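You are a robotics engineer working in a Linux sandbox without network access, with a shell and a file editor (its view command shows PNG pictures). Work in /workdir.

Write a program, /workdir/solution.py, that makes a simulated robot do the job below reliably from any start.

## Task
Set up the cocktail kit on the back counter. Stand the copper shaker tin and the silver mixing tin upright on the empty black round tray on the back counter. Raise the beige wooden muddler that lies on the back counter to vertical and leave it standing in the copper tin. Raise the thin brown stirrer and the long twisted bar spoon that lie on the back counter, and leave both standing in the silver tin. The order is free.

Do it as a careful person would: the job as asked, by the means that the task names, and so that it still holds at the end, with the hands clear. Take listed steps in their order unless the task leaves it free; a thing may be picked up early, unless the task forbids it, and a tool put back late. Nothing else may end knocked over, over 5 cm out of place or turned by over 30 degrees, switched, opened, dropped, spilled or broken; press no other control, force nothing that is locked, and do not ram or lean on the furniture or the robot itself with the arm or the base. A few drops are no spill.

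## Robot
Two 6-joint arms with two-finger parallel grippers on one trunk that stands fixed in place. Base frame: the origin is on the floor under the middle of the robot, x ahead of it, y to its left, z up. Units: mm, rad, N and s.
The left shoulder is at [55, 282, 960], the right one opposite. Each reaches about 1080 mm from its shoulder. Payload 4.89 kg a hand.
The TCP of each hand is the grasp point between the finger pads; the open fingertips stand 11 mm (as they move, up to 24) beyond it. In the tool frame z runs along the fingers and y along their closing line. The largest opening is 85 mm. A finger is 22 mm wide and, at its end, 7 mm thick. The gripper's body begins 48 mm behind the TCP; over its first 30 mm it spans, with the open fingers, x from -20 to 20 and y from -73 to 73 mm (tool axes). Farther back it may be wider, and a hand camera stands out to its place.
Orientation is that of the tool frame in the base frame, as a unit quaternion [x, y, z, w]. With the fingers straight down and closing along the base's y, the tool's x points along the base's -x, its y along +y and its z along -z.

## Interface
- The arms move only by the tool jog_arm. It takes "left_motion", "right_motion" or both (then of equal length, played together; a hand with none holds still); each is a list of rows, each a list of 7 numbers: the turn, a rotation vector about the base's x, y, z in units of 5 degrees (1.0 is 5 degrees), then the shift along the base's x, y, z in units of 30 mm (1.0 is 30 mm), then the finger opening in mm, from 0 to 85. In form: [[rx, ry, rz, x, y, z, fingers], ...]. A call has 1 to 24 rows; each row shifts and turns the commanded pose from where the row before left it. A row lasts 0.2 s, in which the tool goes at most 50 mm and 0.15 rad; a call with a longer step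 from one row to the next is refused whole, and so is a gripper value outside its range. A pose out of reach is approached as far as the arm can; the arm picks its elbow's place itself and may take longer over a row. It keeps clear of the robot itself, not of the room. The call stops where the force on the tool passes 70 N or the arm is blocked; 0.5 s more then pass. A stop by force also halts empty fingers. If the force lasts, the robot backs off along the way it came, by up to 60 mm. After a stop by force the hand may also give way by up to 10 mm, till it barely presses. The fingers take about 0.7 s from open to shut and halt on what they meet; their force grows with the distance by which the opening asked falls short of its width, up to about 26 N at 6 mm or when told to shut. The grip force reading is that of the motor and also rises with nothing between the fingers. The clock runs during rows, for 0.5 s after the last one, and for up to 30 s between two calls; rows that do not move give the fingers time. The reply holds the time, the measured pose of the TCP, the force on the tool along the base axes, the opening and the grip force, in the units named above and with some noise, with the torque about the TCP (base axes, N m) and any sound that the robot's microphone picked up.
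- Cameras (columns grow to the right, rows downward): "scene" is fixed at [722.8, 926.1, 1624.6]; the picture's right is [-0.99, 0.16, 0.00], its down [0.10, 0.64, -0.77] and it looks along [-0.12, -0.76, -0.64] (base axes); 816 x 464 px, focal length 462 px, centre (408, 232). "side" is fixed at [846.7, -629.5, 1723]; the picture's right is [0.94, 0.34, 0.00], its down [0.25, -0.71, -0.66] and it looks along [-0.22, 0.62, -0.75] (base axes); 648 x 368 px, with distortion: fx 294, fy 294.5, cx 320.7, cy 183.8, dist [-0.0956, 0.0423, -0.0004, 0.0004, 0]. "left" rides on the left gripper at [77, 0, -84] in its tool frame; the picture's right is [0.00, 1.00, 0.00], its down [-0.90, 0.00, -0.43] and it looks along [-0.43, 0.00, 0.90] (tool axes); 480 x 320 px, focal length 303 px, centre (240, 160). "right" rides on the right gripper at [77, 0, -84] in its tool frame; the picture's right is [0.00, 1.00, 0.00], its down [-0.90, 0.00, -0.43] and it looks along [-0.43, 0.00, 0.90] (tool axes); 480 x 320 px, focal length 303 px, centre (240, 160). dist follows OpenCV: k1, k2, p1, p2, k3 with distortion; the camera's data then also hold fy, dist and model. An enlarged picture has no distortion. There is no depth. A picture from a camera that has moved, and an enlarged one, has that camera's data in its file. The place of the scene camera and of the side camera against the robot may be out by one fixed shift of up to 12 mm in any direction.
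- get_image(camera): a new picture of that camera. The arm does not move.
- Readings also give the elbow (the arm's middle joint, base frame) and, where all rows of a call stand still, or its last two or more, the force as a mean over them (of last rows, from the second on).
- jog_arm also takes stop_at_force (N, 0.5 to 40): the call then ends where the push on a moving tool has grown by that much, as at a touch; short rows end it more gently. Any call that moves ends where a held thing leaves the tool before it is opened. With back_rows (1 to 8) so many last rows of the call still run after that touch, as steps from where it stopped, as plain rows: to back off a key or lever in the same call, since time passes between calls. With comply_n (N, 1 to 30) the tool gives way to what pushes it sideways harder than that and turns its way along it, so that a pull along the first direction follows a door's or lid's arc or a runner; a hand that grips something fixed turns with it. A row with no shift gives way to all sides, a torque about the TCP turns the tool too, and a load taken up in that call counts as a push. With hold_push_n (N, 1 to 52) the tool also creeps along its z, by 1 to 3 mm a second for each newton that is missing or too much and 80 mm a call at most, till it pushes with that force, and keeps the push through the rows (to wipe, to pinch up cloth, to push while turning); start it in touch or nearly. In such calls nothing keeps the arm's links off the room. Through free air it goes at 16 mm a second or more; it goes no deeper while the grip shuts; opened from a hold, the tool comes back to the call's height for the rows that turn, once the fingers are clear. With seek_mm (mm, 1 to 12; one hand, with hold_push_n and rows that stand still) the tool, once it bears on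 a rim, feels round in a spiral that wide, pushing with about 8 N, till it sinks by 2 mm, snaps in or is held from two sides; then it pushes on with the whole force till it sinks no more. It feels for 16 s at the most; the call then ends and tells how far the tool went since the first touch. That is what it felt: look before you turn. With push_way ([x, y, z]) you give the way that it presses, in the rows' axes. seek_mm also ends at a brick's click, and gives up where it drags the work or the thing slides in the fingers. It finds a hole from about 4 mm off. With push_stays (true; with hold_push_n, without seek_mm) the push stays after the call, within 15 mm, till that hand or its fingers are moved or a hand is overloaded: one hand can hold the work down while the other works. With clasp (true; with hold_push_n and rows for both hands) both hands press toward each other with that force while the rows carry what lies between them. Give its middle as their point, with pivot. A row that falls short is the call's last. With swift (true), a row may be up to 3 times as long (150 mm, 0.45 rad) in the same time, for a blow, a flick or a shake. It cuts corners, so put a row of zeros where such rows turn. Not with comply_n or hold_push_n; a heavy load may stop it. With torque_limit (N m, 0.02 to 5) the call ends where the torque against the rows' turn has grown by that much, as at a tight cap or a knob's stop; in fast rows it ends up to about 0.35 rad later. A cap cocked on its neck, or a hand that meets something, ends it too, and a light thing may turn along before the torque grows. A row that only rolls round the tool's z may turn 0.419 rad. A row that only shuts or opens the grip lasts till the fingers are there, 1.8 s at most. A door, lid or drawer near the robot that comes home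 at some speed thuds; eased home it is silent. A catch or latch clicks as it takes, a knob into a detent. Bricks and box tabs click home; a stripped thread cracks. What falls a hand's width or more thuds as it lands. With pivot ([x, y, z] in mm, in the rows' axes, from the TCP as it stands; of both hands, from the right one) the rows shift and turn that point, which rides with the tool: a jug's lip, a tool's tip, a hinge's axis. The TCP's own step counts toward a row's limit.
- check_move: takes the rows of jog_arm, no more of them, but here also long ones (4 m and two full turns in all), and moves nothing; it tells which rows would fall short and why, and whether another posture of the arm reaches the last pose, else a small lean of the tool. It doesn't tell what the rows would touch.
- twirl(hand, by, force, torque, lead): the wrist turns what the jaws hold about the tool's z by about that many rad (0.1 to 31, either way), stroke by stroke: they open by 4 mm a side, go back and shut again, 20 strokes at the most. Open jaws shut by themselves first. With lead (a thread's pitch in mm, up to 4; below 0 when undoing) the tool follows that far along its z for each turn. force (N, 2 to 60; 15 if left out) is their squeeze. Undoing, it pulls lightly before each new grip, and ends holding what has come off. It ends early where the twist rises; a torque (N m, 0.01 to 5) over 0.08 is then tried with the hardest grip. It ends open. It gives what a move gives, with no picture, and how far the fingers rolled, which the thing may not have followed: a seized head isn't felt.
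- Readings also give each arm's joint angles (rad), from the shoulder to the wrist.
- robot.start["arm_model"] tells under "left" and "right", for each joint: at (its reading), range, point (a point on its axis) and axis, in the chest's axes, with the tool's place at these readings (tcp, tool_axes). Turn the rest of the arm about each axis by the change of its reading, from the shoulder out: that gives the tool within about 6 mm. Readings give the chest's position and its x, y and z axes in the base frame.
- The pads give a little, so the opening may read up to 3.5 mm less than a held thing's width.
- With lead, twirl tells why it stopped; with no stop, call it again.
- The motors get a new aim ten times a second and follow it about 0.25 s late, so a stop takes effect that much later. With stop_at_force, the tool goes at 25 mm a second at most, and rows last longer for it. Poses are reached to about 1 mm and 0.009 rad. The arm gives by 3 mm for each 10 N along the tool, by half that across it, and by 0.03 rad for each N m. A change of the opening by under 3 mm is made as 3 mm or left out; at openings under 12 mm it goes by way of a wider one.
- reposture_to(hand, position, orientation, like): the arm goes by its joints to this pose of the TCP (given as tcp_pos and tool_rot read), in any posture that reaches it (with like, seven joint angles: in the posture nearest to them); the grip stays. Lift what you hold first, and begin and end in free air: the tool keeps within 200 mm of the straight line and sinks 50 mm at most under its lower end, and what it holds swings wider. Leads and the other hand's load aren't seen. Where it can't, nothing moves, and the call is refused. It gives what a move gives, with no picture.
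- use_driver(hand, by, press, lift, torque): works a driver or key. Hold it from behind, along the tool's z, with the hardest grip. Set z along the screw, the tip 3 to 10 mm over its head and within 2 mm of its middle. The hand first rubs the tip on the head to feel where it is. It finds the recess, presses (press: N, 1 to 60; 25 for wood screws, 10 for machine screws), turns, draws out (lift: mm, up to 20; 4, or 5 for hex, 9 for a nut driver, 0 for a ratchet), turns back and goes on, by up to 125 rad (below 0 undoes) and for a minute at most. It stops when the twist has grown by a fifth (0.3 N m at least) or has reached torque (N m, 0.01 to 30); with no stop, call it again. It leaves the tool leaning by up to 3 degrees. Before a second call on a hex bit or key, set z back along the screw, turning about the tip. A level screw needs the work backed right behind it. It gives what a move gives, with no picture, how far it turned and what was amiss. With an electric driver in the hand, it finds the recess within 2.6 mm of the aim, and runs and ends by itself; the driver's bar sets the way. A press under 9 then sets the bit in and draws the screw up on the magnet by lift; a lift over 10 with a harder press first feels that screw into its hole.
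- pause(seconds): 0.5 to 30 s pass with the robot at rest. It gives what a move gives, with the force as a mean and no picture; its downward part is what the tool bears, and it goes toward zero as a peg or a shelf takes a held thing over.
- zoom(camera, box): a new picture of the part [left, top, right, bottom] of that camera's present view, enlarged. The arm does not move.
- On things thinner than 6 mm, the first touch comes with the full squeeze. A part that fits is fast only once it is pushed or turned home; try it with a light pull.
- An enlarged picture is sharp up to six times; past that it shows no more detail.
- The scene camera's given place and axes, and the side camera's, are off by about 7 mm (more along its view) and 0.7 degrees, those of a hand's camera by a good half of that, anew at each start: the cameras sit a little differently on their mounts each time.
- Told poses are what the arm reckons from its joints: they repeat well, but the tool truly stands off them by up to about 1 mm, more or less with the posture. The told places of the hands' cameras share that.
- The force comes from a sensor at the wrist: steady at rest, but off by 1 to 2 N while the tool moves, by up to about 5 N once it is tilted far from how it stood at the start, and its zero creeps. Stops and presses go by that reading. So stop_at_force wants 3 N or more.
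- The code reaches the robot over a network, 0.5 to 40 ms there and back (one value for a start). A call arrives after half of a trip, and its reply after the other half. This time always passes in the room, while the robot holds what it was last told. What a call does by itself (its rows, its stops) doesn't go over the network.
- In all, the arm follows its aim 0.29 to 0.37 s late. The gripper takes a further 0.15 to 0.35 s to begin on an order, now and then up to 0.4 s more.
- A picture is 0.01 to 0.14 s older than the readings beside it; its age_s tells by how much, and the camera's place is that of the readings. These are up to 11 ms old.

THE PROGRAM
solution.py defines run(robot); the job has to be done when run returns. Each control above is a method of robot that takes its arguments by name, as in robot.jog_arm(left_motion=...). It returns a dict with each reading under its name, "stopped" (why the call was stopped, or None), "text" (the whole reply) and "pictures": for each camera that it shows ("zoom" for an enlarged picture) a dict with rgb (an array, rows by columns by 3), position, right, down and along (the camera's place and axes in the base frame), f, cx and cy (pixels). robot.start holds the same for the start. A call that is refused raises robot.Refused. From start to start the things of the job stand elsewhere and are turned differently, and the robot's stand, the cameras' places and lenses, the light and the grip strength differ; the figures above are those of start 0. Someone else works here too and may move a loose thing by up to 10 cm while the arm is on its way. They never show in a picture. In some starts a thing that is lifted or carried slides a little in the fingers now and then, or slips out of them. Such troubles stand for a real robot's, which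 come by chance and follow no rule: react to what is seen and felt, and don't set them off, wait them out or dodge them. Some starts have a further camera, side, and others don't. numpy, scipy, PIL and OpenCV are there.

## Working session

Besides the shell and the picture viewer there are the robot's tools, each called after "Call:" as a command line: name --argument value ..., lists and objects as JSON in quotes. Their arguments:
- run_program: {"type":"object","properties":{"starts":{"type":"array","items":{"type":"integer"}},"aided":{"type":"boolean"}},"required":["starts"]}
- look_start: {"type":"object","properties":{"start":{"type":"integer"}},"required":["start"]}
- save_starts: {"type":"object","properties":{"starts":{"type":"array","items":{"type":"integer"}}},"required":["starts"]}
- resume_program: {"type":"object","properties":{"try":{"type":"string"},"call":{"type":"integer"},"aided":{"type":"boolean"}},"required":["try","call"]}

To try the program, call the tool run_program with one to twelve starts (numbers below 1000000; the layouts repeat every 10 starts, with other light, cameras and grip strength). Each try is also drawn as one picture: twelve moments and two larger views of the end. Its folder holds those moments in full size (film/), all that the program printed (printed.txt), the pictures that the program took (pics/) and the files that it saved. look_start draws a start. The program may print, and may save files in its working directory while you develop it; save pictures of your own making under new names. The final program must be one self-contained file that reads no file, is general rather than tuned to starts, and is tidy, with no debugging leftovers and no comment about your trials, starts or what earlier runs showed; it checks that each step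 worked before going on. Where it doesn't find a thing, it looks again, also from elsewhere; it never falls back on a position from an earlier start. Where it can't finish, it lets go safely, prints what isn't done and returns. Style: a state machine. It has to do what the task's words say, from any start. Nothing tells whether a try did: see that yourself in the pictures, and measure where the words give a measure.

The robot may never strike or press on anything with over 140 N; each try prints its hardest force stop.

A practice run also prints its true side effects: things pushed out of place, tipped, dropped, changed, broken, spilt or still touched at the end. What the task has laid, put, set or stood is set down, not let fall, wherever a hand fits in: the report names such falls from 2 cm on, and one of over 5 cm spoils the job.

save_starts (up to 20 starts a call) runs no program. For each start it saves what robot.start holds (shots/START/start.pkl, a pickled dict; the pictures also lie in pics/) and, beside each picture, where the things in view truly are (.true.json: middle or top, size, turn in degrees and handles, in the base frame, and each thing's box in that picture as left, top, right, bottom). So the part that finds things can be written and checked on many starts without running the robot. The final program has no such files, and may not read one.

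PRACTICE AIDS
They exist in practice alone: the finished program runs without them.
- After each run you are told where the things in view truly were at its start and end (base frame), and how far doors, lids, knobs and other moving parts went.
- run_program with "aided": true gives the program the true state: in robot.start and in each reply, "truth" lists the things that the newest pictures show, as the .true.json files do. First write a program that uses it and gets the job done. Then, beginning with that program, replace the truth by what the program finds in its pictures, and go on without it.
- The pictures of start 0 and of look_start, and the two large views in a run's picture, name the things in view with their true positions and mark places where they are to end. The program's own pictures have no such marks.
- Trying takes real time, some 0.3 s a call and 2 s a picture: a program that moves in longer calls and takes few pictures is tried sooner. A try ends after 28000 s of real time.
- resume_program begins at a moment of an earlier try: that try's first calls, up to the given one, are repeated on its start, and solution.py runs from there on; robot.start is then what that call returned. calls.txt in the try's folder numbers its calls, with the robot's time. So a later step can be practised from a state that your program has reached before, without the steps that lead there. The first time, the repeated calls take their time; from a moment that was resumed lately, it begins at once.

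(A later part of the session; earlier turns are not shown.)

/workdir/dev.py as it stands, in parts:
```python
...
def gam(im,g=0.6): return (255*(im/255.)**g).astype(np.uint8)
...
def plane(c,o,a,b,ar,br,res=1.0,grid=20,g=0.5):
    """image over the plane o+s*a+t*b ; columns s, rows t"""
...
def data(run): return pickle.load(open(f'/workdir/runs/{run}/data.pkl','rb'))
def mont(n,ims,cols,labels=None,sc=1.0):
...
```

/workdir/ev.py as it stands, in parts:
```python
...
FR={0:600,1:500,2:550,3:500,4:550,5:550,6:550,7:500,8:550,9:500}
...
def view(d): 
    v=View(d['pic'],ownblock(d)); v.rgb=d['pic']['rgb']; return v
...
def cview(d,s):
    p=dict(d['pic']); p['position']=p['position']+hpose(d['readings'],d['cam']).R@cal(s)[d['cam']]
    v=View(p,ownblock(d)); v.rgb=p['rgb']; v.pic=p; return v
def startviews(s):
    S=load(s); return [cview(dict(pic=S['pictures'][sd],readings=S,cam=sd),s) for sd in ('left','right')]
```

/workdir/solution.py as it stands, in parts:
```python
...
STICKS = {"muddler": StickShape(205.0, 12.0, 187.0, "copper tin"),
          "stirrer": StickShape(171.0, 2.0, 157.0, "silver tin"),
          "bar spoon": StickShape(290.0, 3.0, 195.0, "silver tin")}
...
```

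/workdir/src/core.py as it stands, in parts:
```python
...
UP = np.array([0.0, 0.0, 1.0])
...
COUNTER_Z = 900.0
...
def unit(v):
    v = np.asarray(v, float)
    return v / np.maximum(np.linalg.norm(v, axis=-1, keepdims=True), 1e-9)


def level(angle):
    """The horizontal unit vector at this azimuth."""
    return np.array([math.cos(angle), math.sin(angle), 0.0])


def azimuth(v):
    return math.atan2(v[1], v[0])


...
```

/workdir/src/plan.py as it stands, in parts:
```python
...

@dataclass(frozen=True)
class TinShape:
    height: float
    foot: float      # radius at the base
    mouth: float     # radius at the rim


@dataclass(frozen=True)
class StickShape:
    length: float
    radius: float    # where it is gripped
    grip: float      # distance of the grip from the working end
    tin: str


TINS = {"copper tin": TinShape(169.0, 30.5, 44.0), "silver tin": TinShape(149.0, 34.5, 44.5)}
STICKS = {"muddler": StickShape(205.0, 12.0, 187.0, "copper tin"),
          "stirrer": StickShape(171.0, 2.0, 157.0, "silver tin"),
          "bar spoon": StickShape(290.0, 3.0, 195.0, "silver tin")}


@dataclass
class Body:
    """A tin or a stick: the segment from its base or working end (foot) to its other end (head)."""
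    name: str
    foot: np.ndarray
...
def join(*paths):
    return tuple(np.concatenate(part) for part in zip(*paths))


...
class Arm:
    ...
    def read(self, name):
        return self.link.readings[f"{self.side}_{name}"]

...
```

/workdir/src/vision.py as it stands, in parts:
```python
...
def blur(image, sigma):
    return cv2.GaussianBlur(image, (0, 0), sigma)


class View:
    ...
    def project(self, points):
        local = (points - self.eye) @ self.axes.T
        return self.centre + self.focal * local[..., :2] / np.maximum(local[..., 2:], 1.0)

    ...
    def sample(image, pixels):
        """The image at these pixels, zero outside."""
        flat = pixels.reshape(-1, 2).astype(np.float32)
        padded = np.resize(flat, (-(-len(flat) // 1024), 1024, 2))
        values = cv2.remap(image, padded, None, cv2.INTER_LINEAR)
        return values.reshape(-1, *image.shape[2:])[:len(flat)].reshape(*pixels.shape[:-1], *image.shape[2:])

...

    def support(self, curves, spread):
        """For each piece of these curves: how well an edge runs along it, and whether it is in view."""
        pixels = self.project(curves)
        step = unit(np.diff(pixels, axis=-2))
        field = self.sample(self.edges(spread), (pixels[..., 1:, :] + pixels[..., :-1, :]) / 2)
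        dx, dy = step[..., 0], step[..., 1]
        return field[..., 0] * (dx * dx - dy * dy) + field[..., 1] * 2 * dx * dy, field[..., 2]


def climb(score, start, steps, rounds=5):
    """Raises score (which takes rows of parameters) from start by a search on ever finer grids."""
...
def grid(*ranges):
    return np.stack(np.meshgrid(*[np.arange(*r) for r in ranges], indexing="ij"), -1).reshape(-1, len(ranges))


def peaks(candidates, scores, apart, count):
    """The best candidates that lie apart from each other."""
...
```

View /workdir/v/a.png

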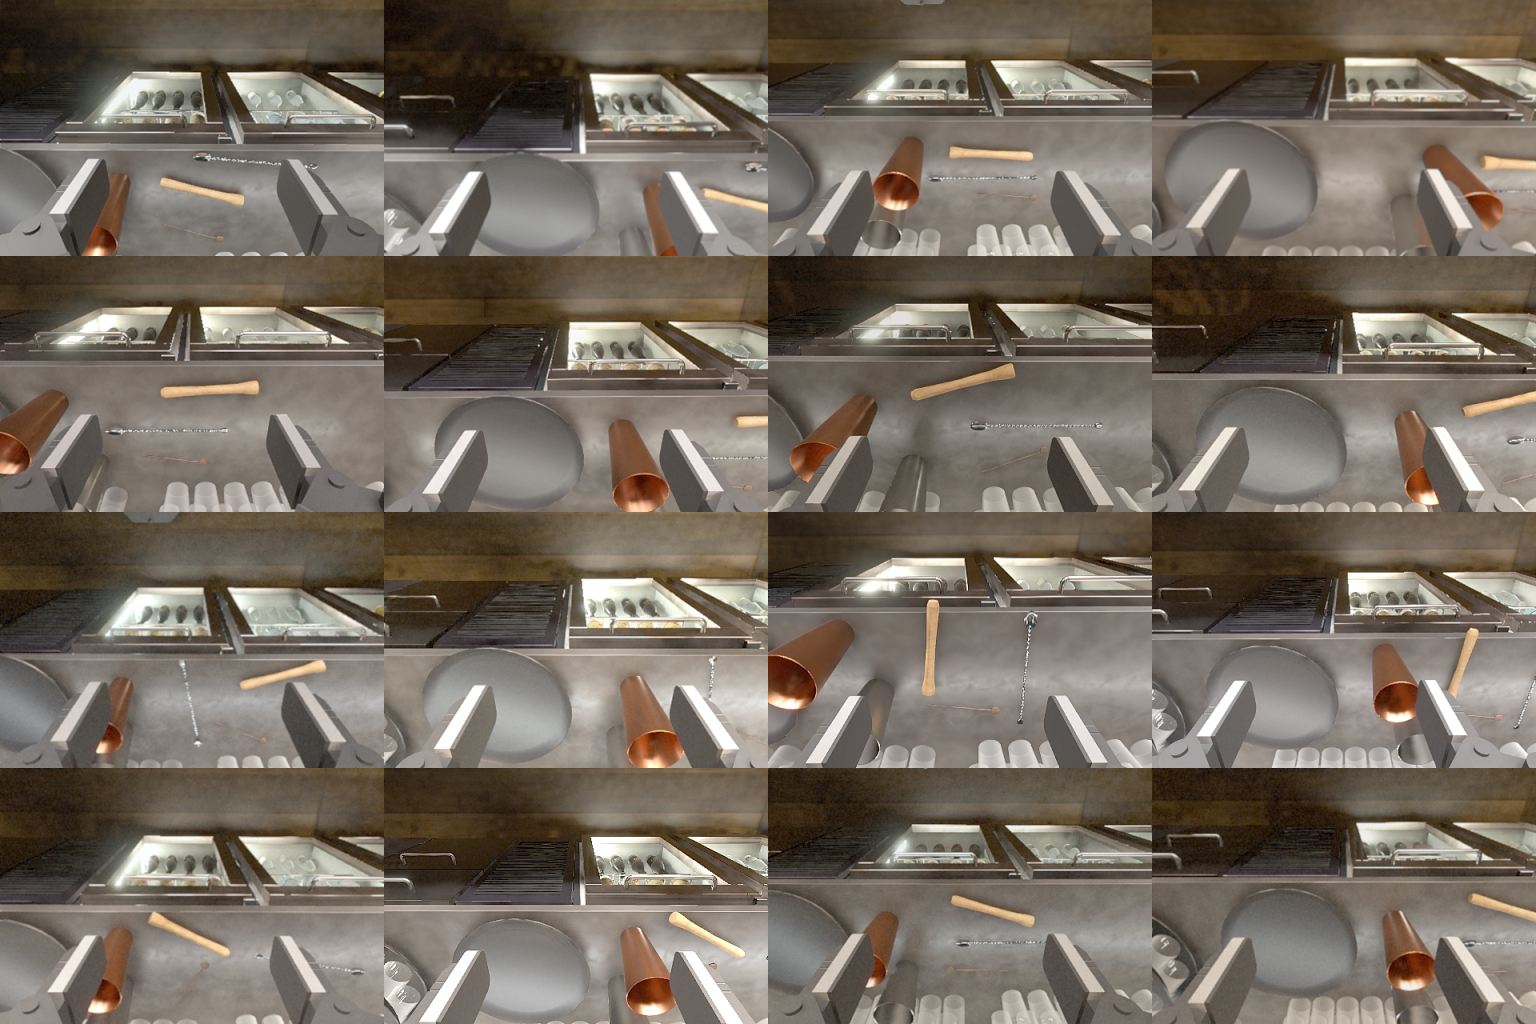

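```bash
cd /workdir && cat >> src/vision.py <<'E'


def mean_support(views, curves, spread, doubt):
    """The mean support of each curve in the views; doubt weighs against curves that are hardly in view."""
    support, clear = np.sum([view.support(curves, spread) for view in views], axis=(0, -1))
    return support / (clear + doubt)


def find_front(views):
    """The x of the counter's front edge: the farthest long straight line before the bare top."""
    xs = np.arange(380.0, 760.0)
    lines = np.stack(np.broadcast_arrays(xs[:, None], np.arange(-500.0, 700.0, 15.0), COUNTER_Z), axis=-1)
    plain = xs[mean_support(views, lines, 0, 10) > 0.38]
    return float(plain.max()) if len(plain) else None
E
cat > t3.py <<'E'
from ev import *
print([find_front(startviews(s))-FR[s%10] for s in range(20)])
ims=[]
for s in range(1,11):
    D=data(f'006_start{s}'); F=FR[s%10]; K=D[0]['known']; c=np.array(K['medium round tray']['centre'][:2])
    for V in ([cview(d,s) for d in D[:4]],[cview(d,s) for d in D if d['tag']=='placed'][-1:]):
        if not V: continue
        a=np.linspace(0,math.tau,49); ring=np.c_[np.cos(a),np.sin(a),0*a]
        def sc(P,spread,r=163,z=927): return mean_support(V,np.c_[P[:,:2],np.full(len(P),z)][:,None]+ring*np.reshape(r,(-1,1,1)),spread,12)
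        G=grid((F+40,F+260,6),(-650,600,6)); S=sc(G,1.5)
        R=[climb(lambda P:sc(P,0),p,(3,3),3) for p in peaks(G,S,60,3)]
        x,q=climb(lambda P:sc(P,0,P[:,2]),np.r_[R[0][0],163],(2,2,2),3)
        print(s,[((p-c).round(1).tolist(),round(q,2)) for p,q in R],(x-np.r_[c,0]).round(1),round(q,2))
    v=cview(D[1],s); im=plane(v.pic,[c[0],c[1],927],[0,1,0],[1,0,0],(-190,190),(-190,190),1,0); 
    for t in np.linspace(0,math.tau,60): cv2.circle(im,(int(190+163*math.cos(t)),int(190+163*math.sin(t))),1,(255,0,0))
    ims.append(im)
mont('a',ims,5)
E
python3 t3.py
```

```text
[-3.0, 2.0, 0.0, 0.0, 1.0, -3.0, -2.0, -2.0, -1.0, -2.0, -2.0, -4.0, -1.0, 0.0, 0.0, 0.0, -5.0, -2.0, 0.0, -3.0]
1 [([-3.0, 1.0], 0.54), ([-12.8, -53.0], 0.17), ([-8.2, 313.8], 0.15)] [ -3.5   1.  163. ] 0.54
1 [([-1.5, -0.5], 0.42), ([-9.0, 304.8], 0.22), ([-26.2, -60.5], 0.22)] [ -2.5  -0.5 162. ] 0.43
2 [([-0.2, -2.2], 0.58), ([80.0, -456.8], 0.28), ([0.5, 54.8], 0.18)] [ -0.2  -2.2 163.5] 0.58
2 [([0.5, -3.8], 0.47), ([-16.8, 159.0], 0.24), ([83.0, -456.0], 0.22)] [  1.   -3.2 163.5] 0.47
3 [([-2.8, 2.5], 0.49), ([46.8, -389.8], 0.26), ([-29.8, 100.0], 0.15)] [ -3.8   2.5 162.5] 0.49
3 [([-0.5, 0.2], 0.44), ([-22.2, -87.5], 0.21), ([-15.5, -179.0], 0.19)] [ -1.5   0.8 162.5] 0.45
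4 [([-1.5, 1.0], 0.56), ([72.0, -397.2], 0.34), ([16.5, 842.5], 0.14)] [ -1.5   0.5 163.5] 0.57
4 [([-1.5, -0.5], 0.45), ([13.5, 248.5], 0.21), ([74.2, -395.0], 0.33)] [ -2.   -0.5 162.5] 0.45
5 [([-7.2, 2.0], 0.5), ([28.0, -397.8], 0.38), ([-34.2, -54.2], 0.17)] [ -7.8   2.5 162. ] 0.51
5 [([-8.0, -0.2], 0.42), ([28.0, -398.5], 0.37), ([-35.0, -71.5], 0.22)] [ -9.5  -0.2 161.5] 0.45
6 [([-5.0, 3.2], 0.47), ([42.2, -381.5], 0.21), ([-15.5, 63.2], 0.19)] [ -5.5   5.2 161. ] 0.5
6 [([-2.0, 3.2], 0.43), ([-28.2, -84.5], 0.21), ([49.0, -373.2], 0.2)] [ -3.    4.2 162. ] 0.43
7 [([-5.8, -1.2], 0.42), ([46.8, -387.5], 0.2), ([-16.2, 89.5], 0.14)] [ -6.2  -1.2 162.5] 0.42
7 [([-5.8, -1.2], 0.4), ([46.0, -377.8], 0.2), ([-44.0, 212.5], 0.17)] [ -6.8  -1.8 162. ] 0.41
8 [([-0.5, 1.0], 0.6), ([55.0, -382.2], 0.26), ([-11.0, 50.5], 0.18)] [ -1.   1. 163.] 0.6
8 [([0.2, -0.5], 0.47), ([54.2, -383.0], 0.25), ([26.5, -63.5], 0.18)] [  0.2  -0.5 163. ] 0.47
9 [([-5.8, -1.2], 0.55), ([28.0, -386.0], 0.21), ([-32.0, -72.5], 0.17)] [ -5.8  -1.8 163. ] 0.55
9 [([12.2, -68.8], 0.38), ([-25.2, -209.8], 0.18), ([-43.2, -89.8], 0.18)] [ 12.2 -68.8 162.5] 0.39
10 [([0.0, -1.0], 0.58), ([75.0, -426.2], 0.33), ([27.0, -322.0], 0.19)] [  0.   -1.  163.5] 0.58
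10 [([-0.8, -1.8], 0.54), ([67.5, -424.8], 0.31), ([21.8, 172.2], 0.22)] [ -1.2  -1.8 162.5] 0.54
```

View /workdir/v/a.png

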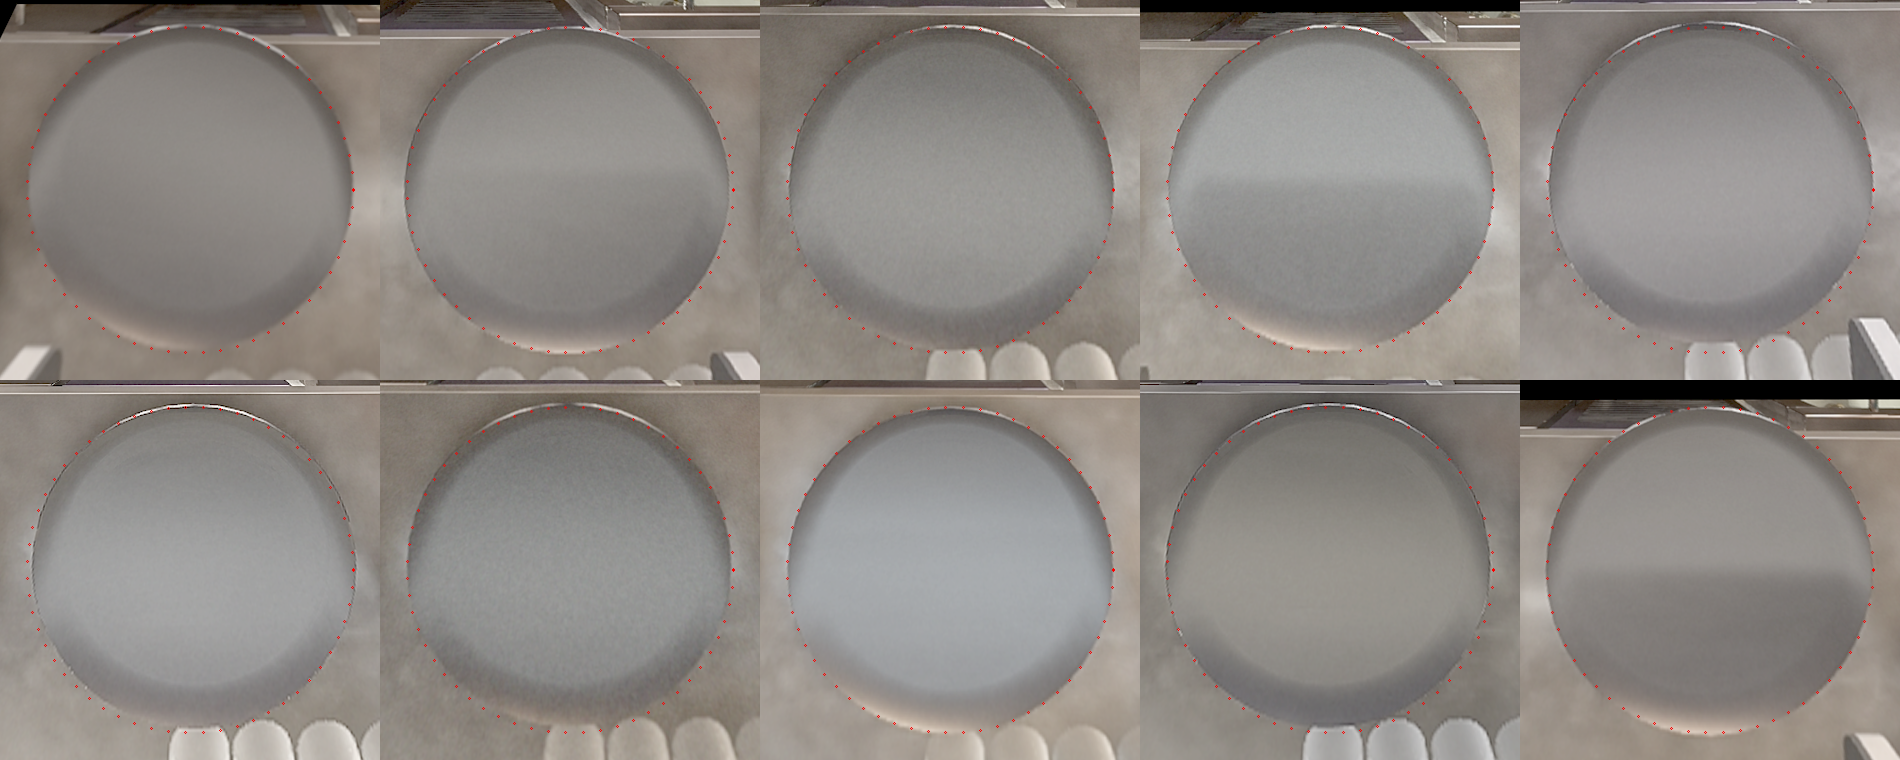

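```bash
cd /workdir && cat > t3.py <<'E'
from ev import *
ims=[]
def g(x,lo,hi): return np.repeat(np.clip((x-lo)/(hi-lo)*255,0,255).astype(np.uint8)[...,None],3,2)[:230]
for s,i in ((1,2),(2,0),(6,2),(7,2),(8,0),(9,2)):
    d=data(f'006_start{s}')[i]; v=cview(d,s)
    e=np.sqrt(np.maximum(cv2.cornerMinEigenVal(v.light,3,3),0))
    r=blur(v.redness,0.9); w=blur(v.warmth,0.9)
    ims+=[gam(v.rgb)[:230],g(r-np.median(r),-0.1,0.25),g(w-np.median(w),-0.15,0.4),g(blur(e,1),0,0.05)]
mont('a',ims,4)
E
python3 t3.py
```

```text
(no output)
```

View /workdir/v/a.png

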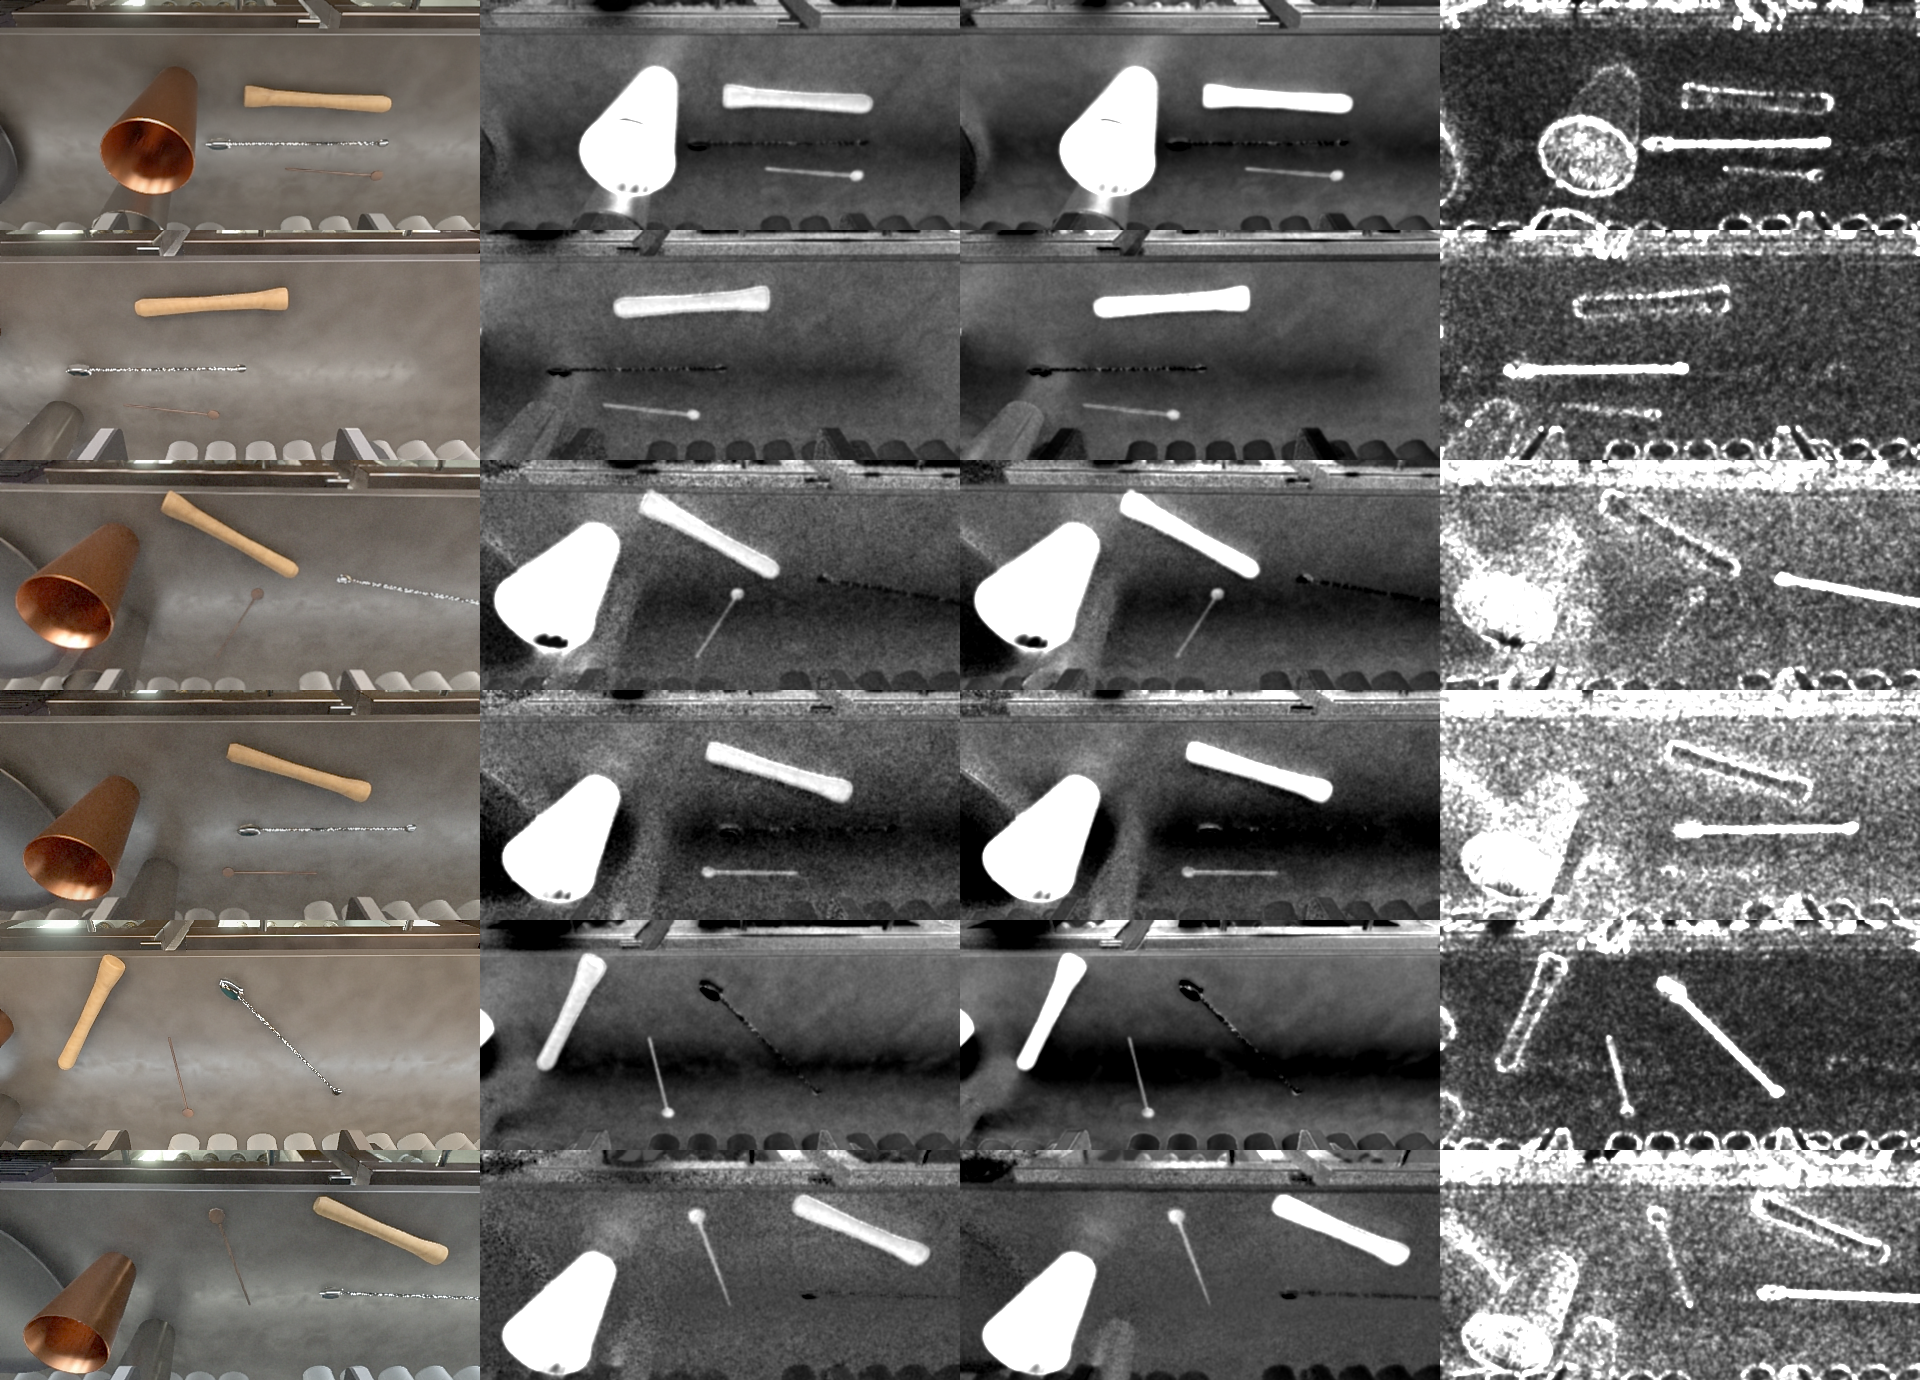

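```bash
cd /workdir && cat > t3.py <<'E'
from ev import *
ims=[]
for s,i in ((8,0),(10,0)):
  D=data(f'006_start{s}'); v=cview(D[i],s)
  for n in STICKS:
    t=D[0]['known'][n]; a=-level(np.radians(t['yaw'])); f=np.array(t['centre'])-a*STICKS[n].length/2
    ims.append(plane(v.pic,f,a,np.cross(UP,a),(-20,310),(-25,25),0.2,20,0.6))
mont('a',ims,1)
E
python3 t3.py
```

```text
(no output)
```

View /workdir/v/a.png

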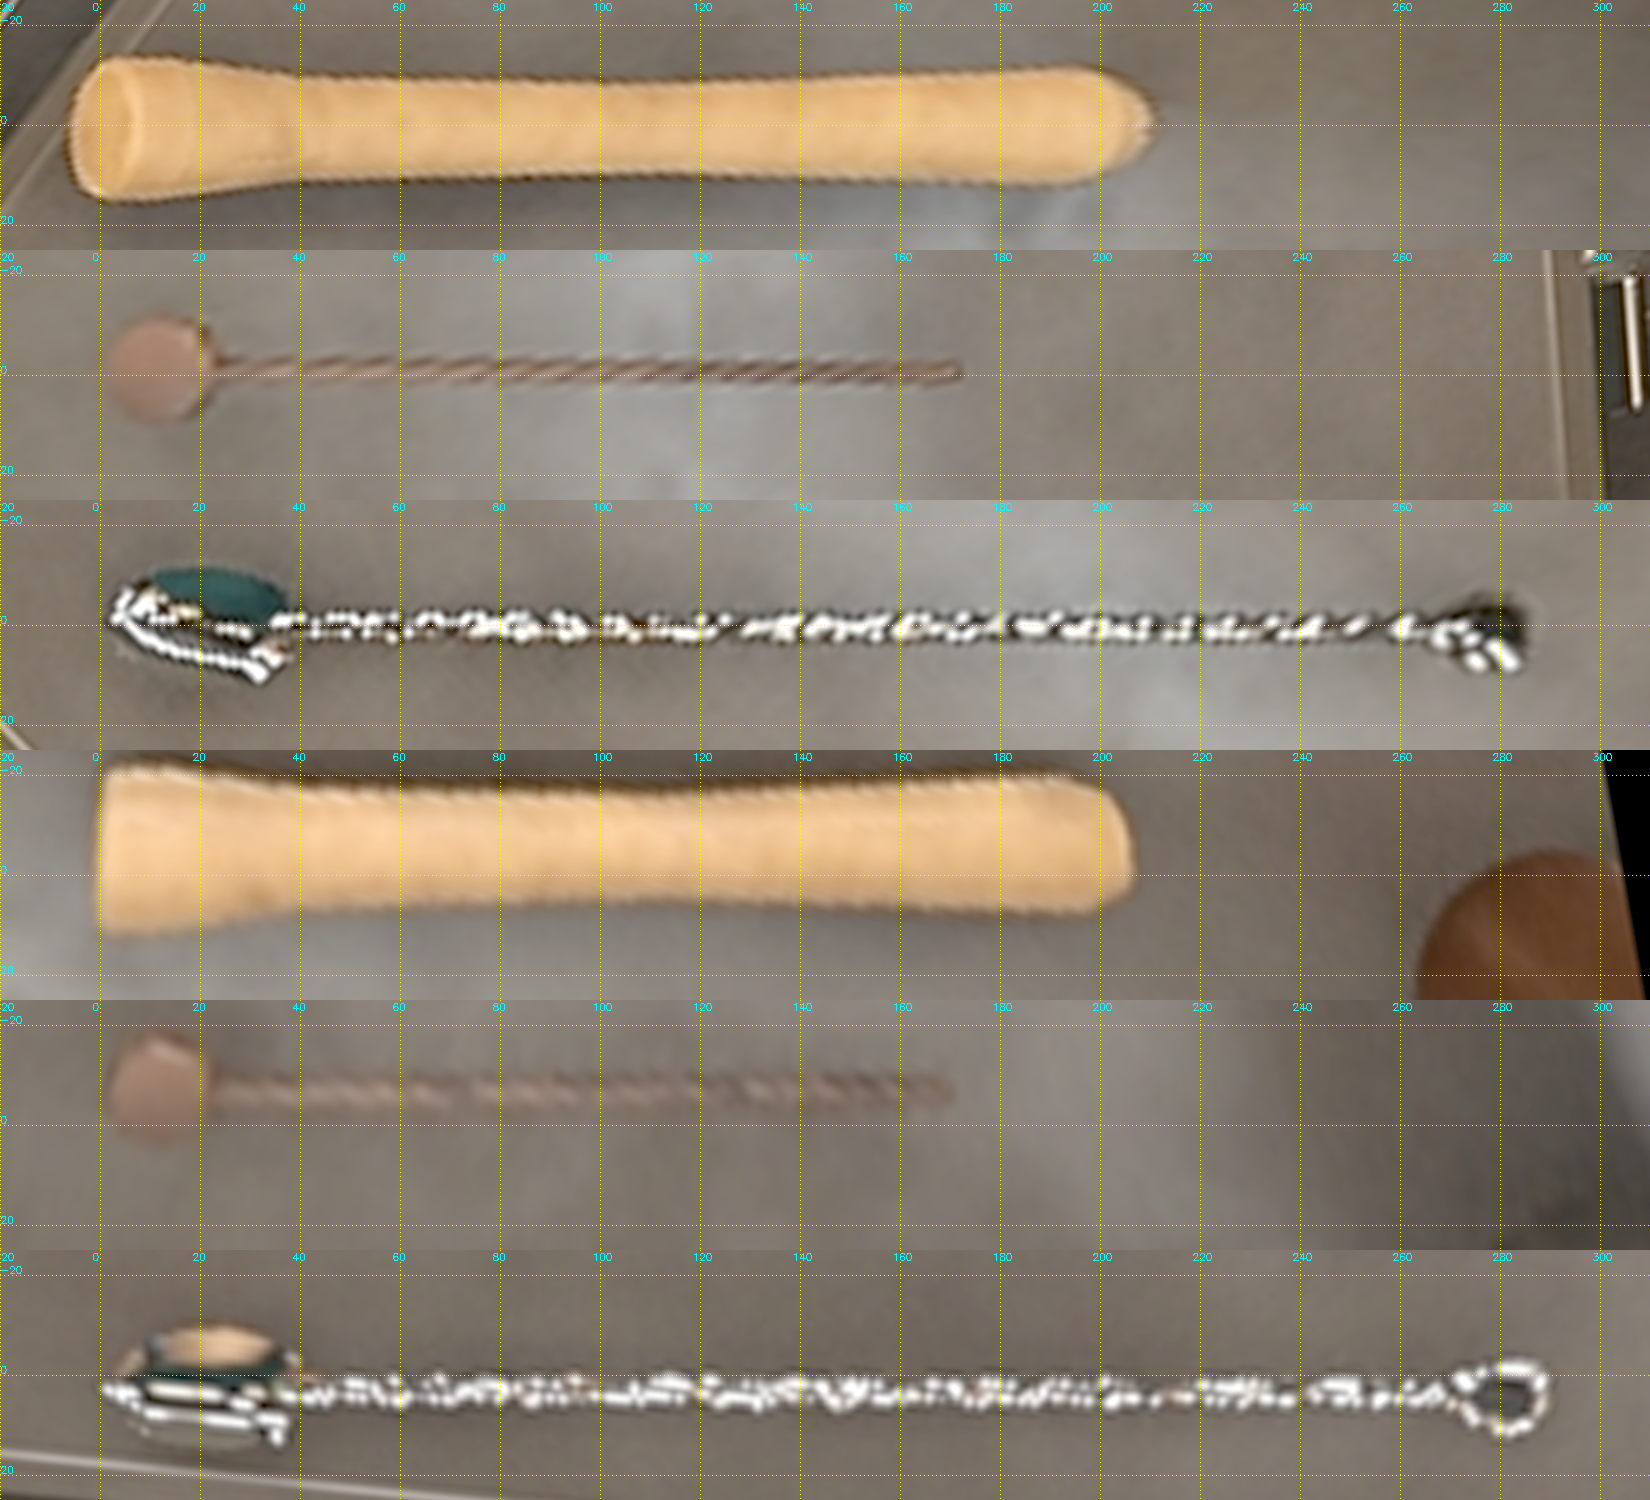

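```bash
cd /workdir && python3 - <<'E'
import re
p=open('src/plan.py').read()
a=p.index('@dataclass(frozen=True)\nclass StickShape'); b=p.index('@dataclass\nclass Body')
p=p[:a]+'''@dataclass(frozen=True)
class StickShape:
    stations: tuple    # distances from the working end ...
    widths: tuple      # ... and the half width at each
    radius: float      # of the shaft; wider parts of a thin stick are flat
    overhang: float    # how far from its upper end it is gripped
    tin: str

    @property
    def length(self):
        return self.stations[-1]

    @property
    def thin(self):
        return self.radius < 5


TINS = {"copper tin": TinShape(169.0, 30.5, 44.0), "silver tin": TinShape(149.0, 34.5, 44.5)}
STICKS = {"stirrer": StickShape((0, 4, 11, 18, 23, 171), (3, 8.5, 11, 8.5, 2, 2), 2.0, 12.0, "silver tin"),
          "muddler": StickShape((0, 15, 40, 110, 195, 205), (14, 14, 10.8, 9.5, 12, 9), 12.0, 18.0, "copper tin"),
          "bar spoon": StickShape((0, 12, 30, 42, 266, 280, 290), (4, 11, 11, 2.7, 2.7, 7, 4), 2.7, 95.0,
                                  "silver tin")}


'''+p[b:]
open('src/plan.py','w').write(p)
v=open('src/vision.py').read()
v=v.replace('''    def support(self''','''    def mark(self, name, sigma):
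        """What sets a stick off from its surroundings (about 1 where it does so plainly), and the mask."""
        if (name, sigma) not in self.fields:
            if name == "bar spoon":
                glints = cv2.cornerMinEigenVal(self.light, 3, 3)
                image = np.sqrt(np.maximum(glints, 0)) / 0.08
            elif name == "stirrer":
                image = (self.redness + 0.4 * self.warmth) / 0.12
            else:
                image = (self.warmth + 0.3 * self.light) / 0.35
            self.fields[name, sigma] = np.dstack([blur(image, sigma), self.clear])
        return self.fields[name, sigma]

    def support(self''')
v+='''

def stick_match(view, name, feet, axes, flat, stations=None):
    """How well a stick at each of these places fits the view (up to 1), and how much of it is in view.

    flat is the direction in which the flat parts of a thin stick spread.
    """
    shape = STICKS[name]
    s = np.arange(-14.0, shape.length + 15, 4.0) if stations is None else stations
    inside = (s >= 0) & (s <= shape.length)
    middles = feet + axes * s.mean()
    across = unit(np.cross(axes, middles - view.eye))
    width = np.interp(s, shape.stations, shape.widths)[None]
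    if shape.thin:
        width = np.maximum(shape.radius, width * np.abs((flat * across).sum(-1, keepdims=True)))
    pixel = float(np.median(np.linalg.norm(middles - view.eye, axis=1))) / view.focal
    sigma = max(0.8, round(2 * (1.6 if name == "bar spoon" else 0.8) / pixel) / 2)
    margin = (1.6 * sigma + (1.0 if name == "bar spoon" else 0.0)) * pixel
    offsets = np.stack([np.maximum(width - margin, 0), width + margin, width + 2 * margin + 1.5], axis=-1)
    points = (feet[:, None] + s[:, None] * axes[:, None])[:, :, None, None] \\
        + (offsets[..., None] * [1, -1])[..., None] * across[:, None, None, None]
    mark, clear = np.moveaxis(view.sample(view.mark(name, sigma), view.project(points)), -1, 0)
    clear = clear.min((2, 3)) > 0.99
    contrast = mark[:, :, :2] - mark[:, :, 2:].max(3, keepdims=True)
    seen = (clear & inside).sum(1)
    usual = (np.maximum(contrast[:, :, 0].mean(2), 0) * (clear & inside)).sum(1) / np.maximum(seen, 1)
    on, off = np.moveaxis(np.clip(contrast / np.maximum(usual, 1)[:, None, None, None], 0, 1.2).mean(3), -1, 0)
    fit = (np.where(inside, on - off, -on) * clear).sum(1)
    return fit / (seen + 0.1 * inside.sum()), seen / inside.sum()


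def lying(name, places, floor):
    """Feet, axes and flat directions of sticks that lie on floor with their middles at (x, y, yaw)."""
    shape = STICKS[name]
    axes = np.c_[np.cos(places[:, 2]), np.sin(places[:, 2]), np.zeros(len(places))]
    middles = np.c_[places[:, :2], np.full(len(places), floor + shape.radius)]
    return middles - axes * shape.length / 2, axes, np.cross(UP, axes)


def find_lying_stick(view, name, spots, floor):
    """The stick that lies across one of these spots (x, y), its score and how much of it is in view."""
    shape = STICKS[name]

    def score(places, stations=None):
        return stick_match(view, name, *lying(name, places, floor), stations)[0]

    mark = view.mark(name, 1.0)
    stands_out = (mark[..., 0] - blur(mark[..., 0], 3 * shape.radius)) * mark[..., 1]
    strength = view.sample(stands_out, view.project(np.c_[spots, np.full(len(spots), floor + shape.radius)]))
    spots = spots[np.argsort(-strength)[:900 if shape.thin else 3000]][::1 if shape.thin else 3]
    yaws = np.arange(0, math.pi, math.pi / 36)
    places = np.c_[np.repeat(spots, len(yaws), axis=0), np.tile(yaws, len(spots))]
    lines = peaks(places, score(places, shape.length / 2 + np.linspace(-32, 32, 7)), (40, 40, 0.3), 8)
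    found = []
    for line in lines:
        slide, turned, flip = grid((-shape.length / 2, shape.length / 2, 6), (-0.06, 0.07, 0.02), (0, 2, 1)).T
        yaw = line[2] + turned
        places = np.c_[line[0] + slide * np.cos(yaw), line[1] + slide * np.sin(yaw), yaw + flip * math.pi]
        scores = score(places, np.arange(-12.0, shape.length + 13, 8.0))
        found.append((scores.max(), places[scores.argmax()]))
    found.sort(key=lambda entry: -entry[0])
    place, best = max((climb(score, place + [0, 0, flip], (2, 2, 0.016), 3) for _, place in found[:2]
                       for flip in (0, math.pi)), key=lambda entry: entry[1])
    feet, axes, flat = lying(name, place[None], floor)
    return Body(name, feet[0], feet[0] + axes[0] * shape.length), best, stick_match(view, name, feet, axes, flat)[1][0]
'''
open('src/vision.py','w').write(v)
E
cat >> ev.py <<'E'
def tbody(t,n):
    c=np.array(t['centre']); a=UP*TINS[n].height/2 if n in TINS else -level(np.radians(t['yaw']))*STICKS[n].length/2
    return Body(n,c-a,c+a)
def err(b,t):
    d=b.middle-t.middle; return (round(float(d@t.axis),1),round(float(d@np.cross(UP,t.axis)),1),round(math.degrees((azimuth(b.axis)-azimuth(t.axis)+math.pi)%math.tau-math.pi),1))
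E
cat > t3.py <<'E'
from ev import *
for n in STICKS:
  print(n)
  for s in range(1,11):
    D=data(f'006_start{s}'); F=FR[s%10]; K=D[0]['known']; out=[]; t=time.time()
    for i in (0,2,3,1):
        v=cview(D[i],s)
        b,q,seen=find_lying_stick(v,n,grid((F+5,F+320,2.5),(v.eye[1]-400,v.eye[1]+400,2.5)),900)
        out.append('%.2f/%.1f %s'%(q,seen,err(b,tbody(K[n],n)) if np.linalg.norm(b.middle-K[n]['centre'])<100 else '--'))
    print(s,' | '.join(out),'%.1fs'%(time.time()-t))
E
python3 t3.py
```

```text
stirrer
1 0.63/1.0 (-3.6, 0.6, 0.5) | 0.42/1.0 -- | 0.67/1.0 (2.5, 0.0, 0.3) | 0.47/0.6 -- 1.5s
2 0.57/1.0 (0.9, -1.6, 179.5) | 0.52/1.0 -- | 0.44/0.1 -- | 0.45/0.3 -- 1.5s
3 0.61/1.0 (-5.2, -0.9, 0.1) | 0.66/1.0 -- | 0.77/0.7 -- | 0.32/0.1 -- 1.5s
4 0.59/1.0 (4.6, 5.1, -1.5) | 0.63/1.0 (-0.9, 4.7, -0.6) | 0.24/1.0 -- | 0.53/0.3 -- 1.6s
5 0.58/1.0 (-3.6, -1.1, -1.0) | 0.25/1.0 -- | 0.66/1.0 (6.4, -6.6, -0.9) | 0.42/0.2 -- 1.6s
6 0.73/1.0 (-5.3, -4.4, -0.4) | 0.66/1.0 (-4.2, -5.2, -0.6) | 0.73/1.0 (-3.6, 1.5, -0.2) | 0.52/0.5 -- 1.5s
7 0.59/1.0 (-2.8, 3.3, -0.3) | 0.60/1.0 (-3.7, 4.1, 0.2) | 0.62/1.0 (-3.9, 4.8, 0.4) | 0.33/0.2 -- 1.5s
8 0.74/1.0 (1.5, -1.0, 0.3) | 0.77/1.0 (23.9, 0.7, 179.9) | 0.82/1.0 (-2.7, -0.1, 0.5) | 0.48/0.3 -- 1.6s
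9 0.78/1.0 (-2.2, 4.4, 0.6) | 0.67/1.0 (-0.3, 1.8, -0.3) | 0.78/1.0 (17.2, -2.0, 179.7) | 0.37/0.3 -- 1.5s
10 0.61/1.0 (-1.4, -6.2, -0.5) | 0.62/1.0 (7.2, -4.1, -0.7) | 0.49/1.0 (-4.9, 4.8, 1.3) | 0.46/0.5 -- 1.5s
muddler
1 0.69/1.0 (5.5, -0.5, 0.3) | 0.69/1.0 (5.6, -0.8, 0.6) | 0.66/0.8 (-3.4, 0.0, 0.1) | 0.18/0.1 -- 1.7s
2 0.68/1.0 (3.0, -2.1, -0.4) | 0.77/1.0 (6.8, -3.5, -0.3) | 0.45/0.1 (11.0, -7.5, 3.9) | 0.20/0.2 -- 1.7s
3 0.80/1.0 (-2.1, -0.2, 0.1) | 0.69/1.0 (-1.3, -0.5, -0.1) | 0.77/0.8 (-2.9, -0.2, 179.9) | 0.22/0.2 -- 1.6s
4 0.67/1.0 (3.9, 3.1, -0.1) | 0.73/0.7 (-1.0, 3.1, 179.5) | 0.23/1.0 -- | 0.21/0.1 -- 1.5s
5 0.77/1.0 (2.3, -2.1, 0.1) | 0.74/1.0 (3.0, -0.0, 0.5) | 0.85/1.0 (6.2, 0.9, 0.5) | 0.16/0.6 -- 1.7s
6 0.74/0.7 (-3.4, 4.1, -179.1) | 0.66/1.0 (-0.3, 3.0, 0.2) | 0.84/1.0 (4.5, 2.9, 0.2) | 0.48/0.1 -- 1.7s
7 0.77/1.0 (6.0, -2.8, -0.5) | 0.74/1.0 (3.5, -1.7, -0.5) | 0.84/0.8 (9.3, -2.9, -0.1) | 0.27/0.2 -- 1.7s
8 0.86/1.0 (2.7, -0.3, -0.1) | 0.75/1.0 (1.1, -0.8, -0.7) | 0.78/1.0 (5.9, 1.6, -1.7) | 0.20/0.2 -- 1.7s
9 0.68/1.0 (-5.5, -3.6, 179.9) | 0.70/1.0 (3.7, -0.9, -0.6) | 0.61/0.2 (12.3, -0.0, -0.3) | 0.25/0.2 -- 1.7s
10 0.70/1.0 (2.9, -5.7, -0.3) | 0.72/1.0 (3.5, -4.0, 0.1) | 0.78/0.6 (-2.3, 3.2, 179.6) | 0.22/0.1 -- 1.6s
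bar spoon
1 0.77/1.0 (3.1, -1.6, 0.7) | 0.74/1.0 (1.5, -2.5, 0.5) | 0.81/0.6 (89.6, -0.5, 179.8) | 0.48/0.1 (-13.0, -31.5, 167.7) 2.0s
2 0.78/1.0 (-2.1, 1.1, 0.7) | 0.77/1.0 (-3.1, 3.0, 0.9) | 0.79/0.6 (26.7, 0.5, -178.9) | 0.45/0.2 -- 1.9s
3 0.77/1.0 (6.2, 0.5, 0.0) | 0.83/0.8 (35.6, 0.0, -180.0) | 0.69/0.4 (1.4, -1.1, 0.6) | 0.39/0.2 -- 1.9s
4 0.75/1.0 (19.9, -0.2, 179.2) | 0.70/1.0 (15.4, -0.3, 179.9) | 0.80/1.0 (1.0, 0.3, 1.0) | 0.53/0.2 -- 2.0s
5 0.75/1.0 (-0.9, 1.2, -0.2) | 0.84/1.0 (0.0, 0.2, -0.9) | 0.60/0.2 -- | 0.57/0.3 -- 1.9s
6 0.73/1.0 (4.1, -2.9, -0.7) | 0.83/0.8 (12.5, -2.3, 179.3) | 0.62/0.9 -- | 0.63/0.4 -- 2.1s
7 0.77/1.0 (-0.6, 2.0, -180.0) | 0.81/1.0 (-2.5, 1.5, 0.7) | 0.76/0.7 (-3.2, 3.0, 1.1) | 0.31/0.1 -- 1.9s
8 0.79/1.0 (-0.4, 0.1, 0.1) | 0.80/0.6 (-0.1, -1.4, -1.7) | 0.32/0.6 -- | 0.31/0.4 -- 2.1s
9 0.79/1.0 (0.3, 1.7, 0.7) | 0.81/0.8 (29.8, -0.2, -179.7) | 0.61/0.3 -- | 0.58/0.2 -- 2.1s
10 0.76/1.0 (0.9, 3.1, 0.3) | 0.79/0.7 (1.5, 1.8, -0.1) | 0.62/0.4 -- | 0.39/0.2 -- 1.9s
```

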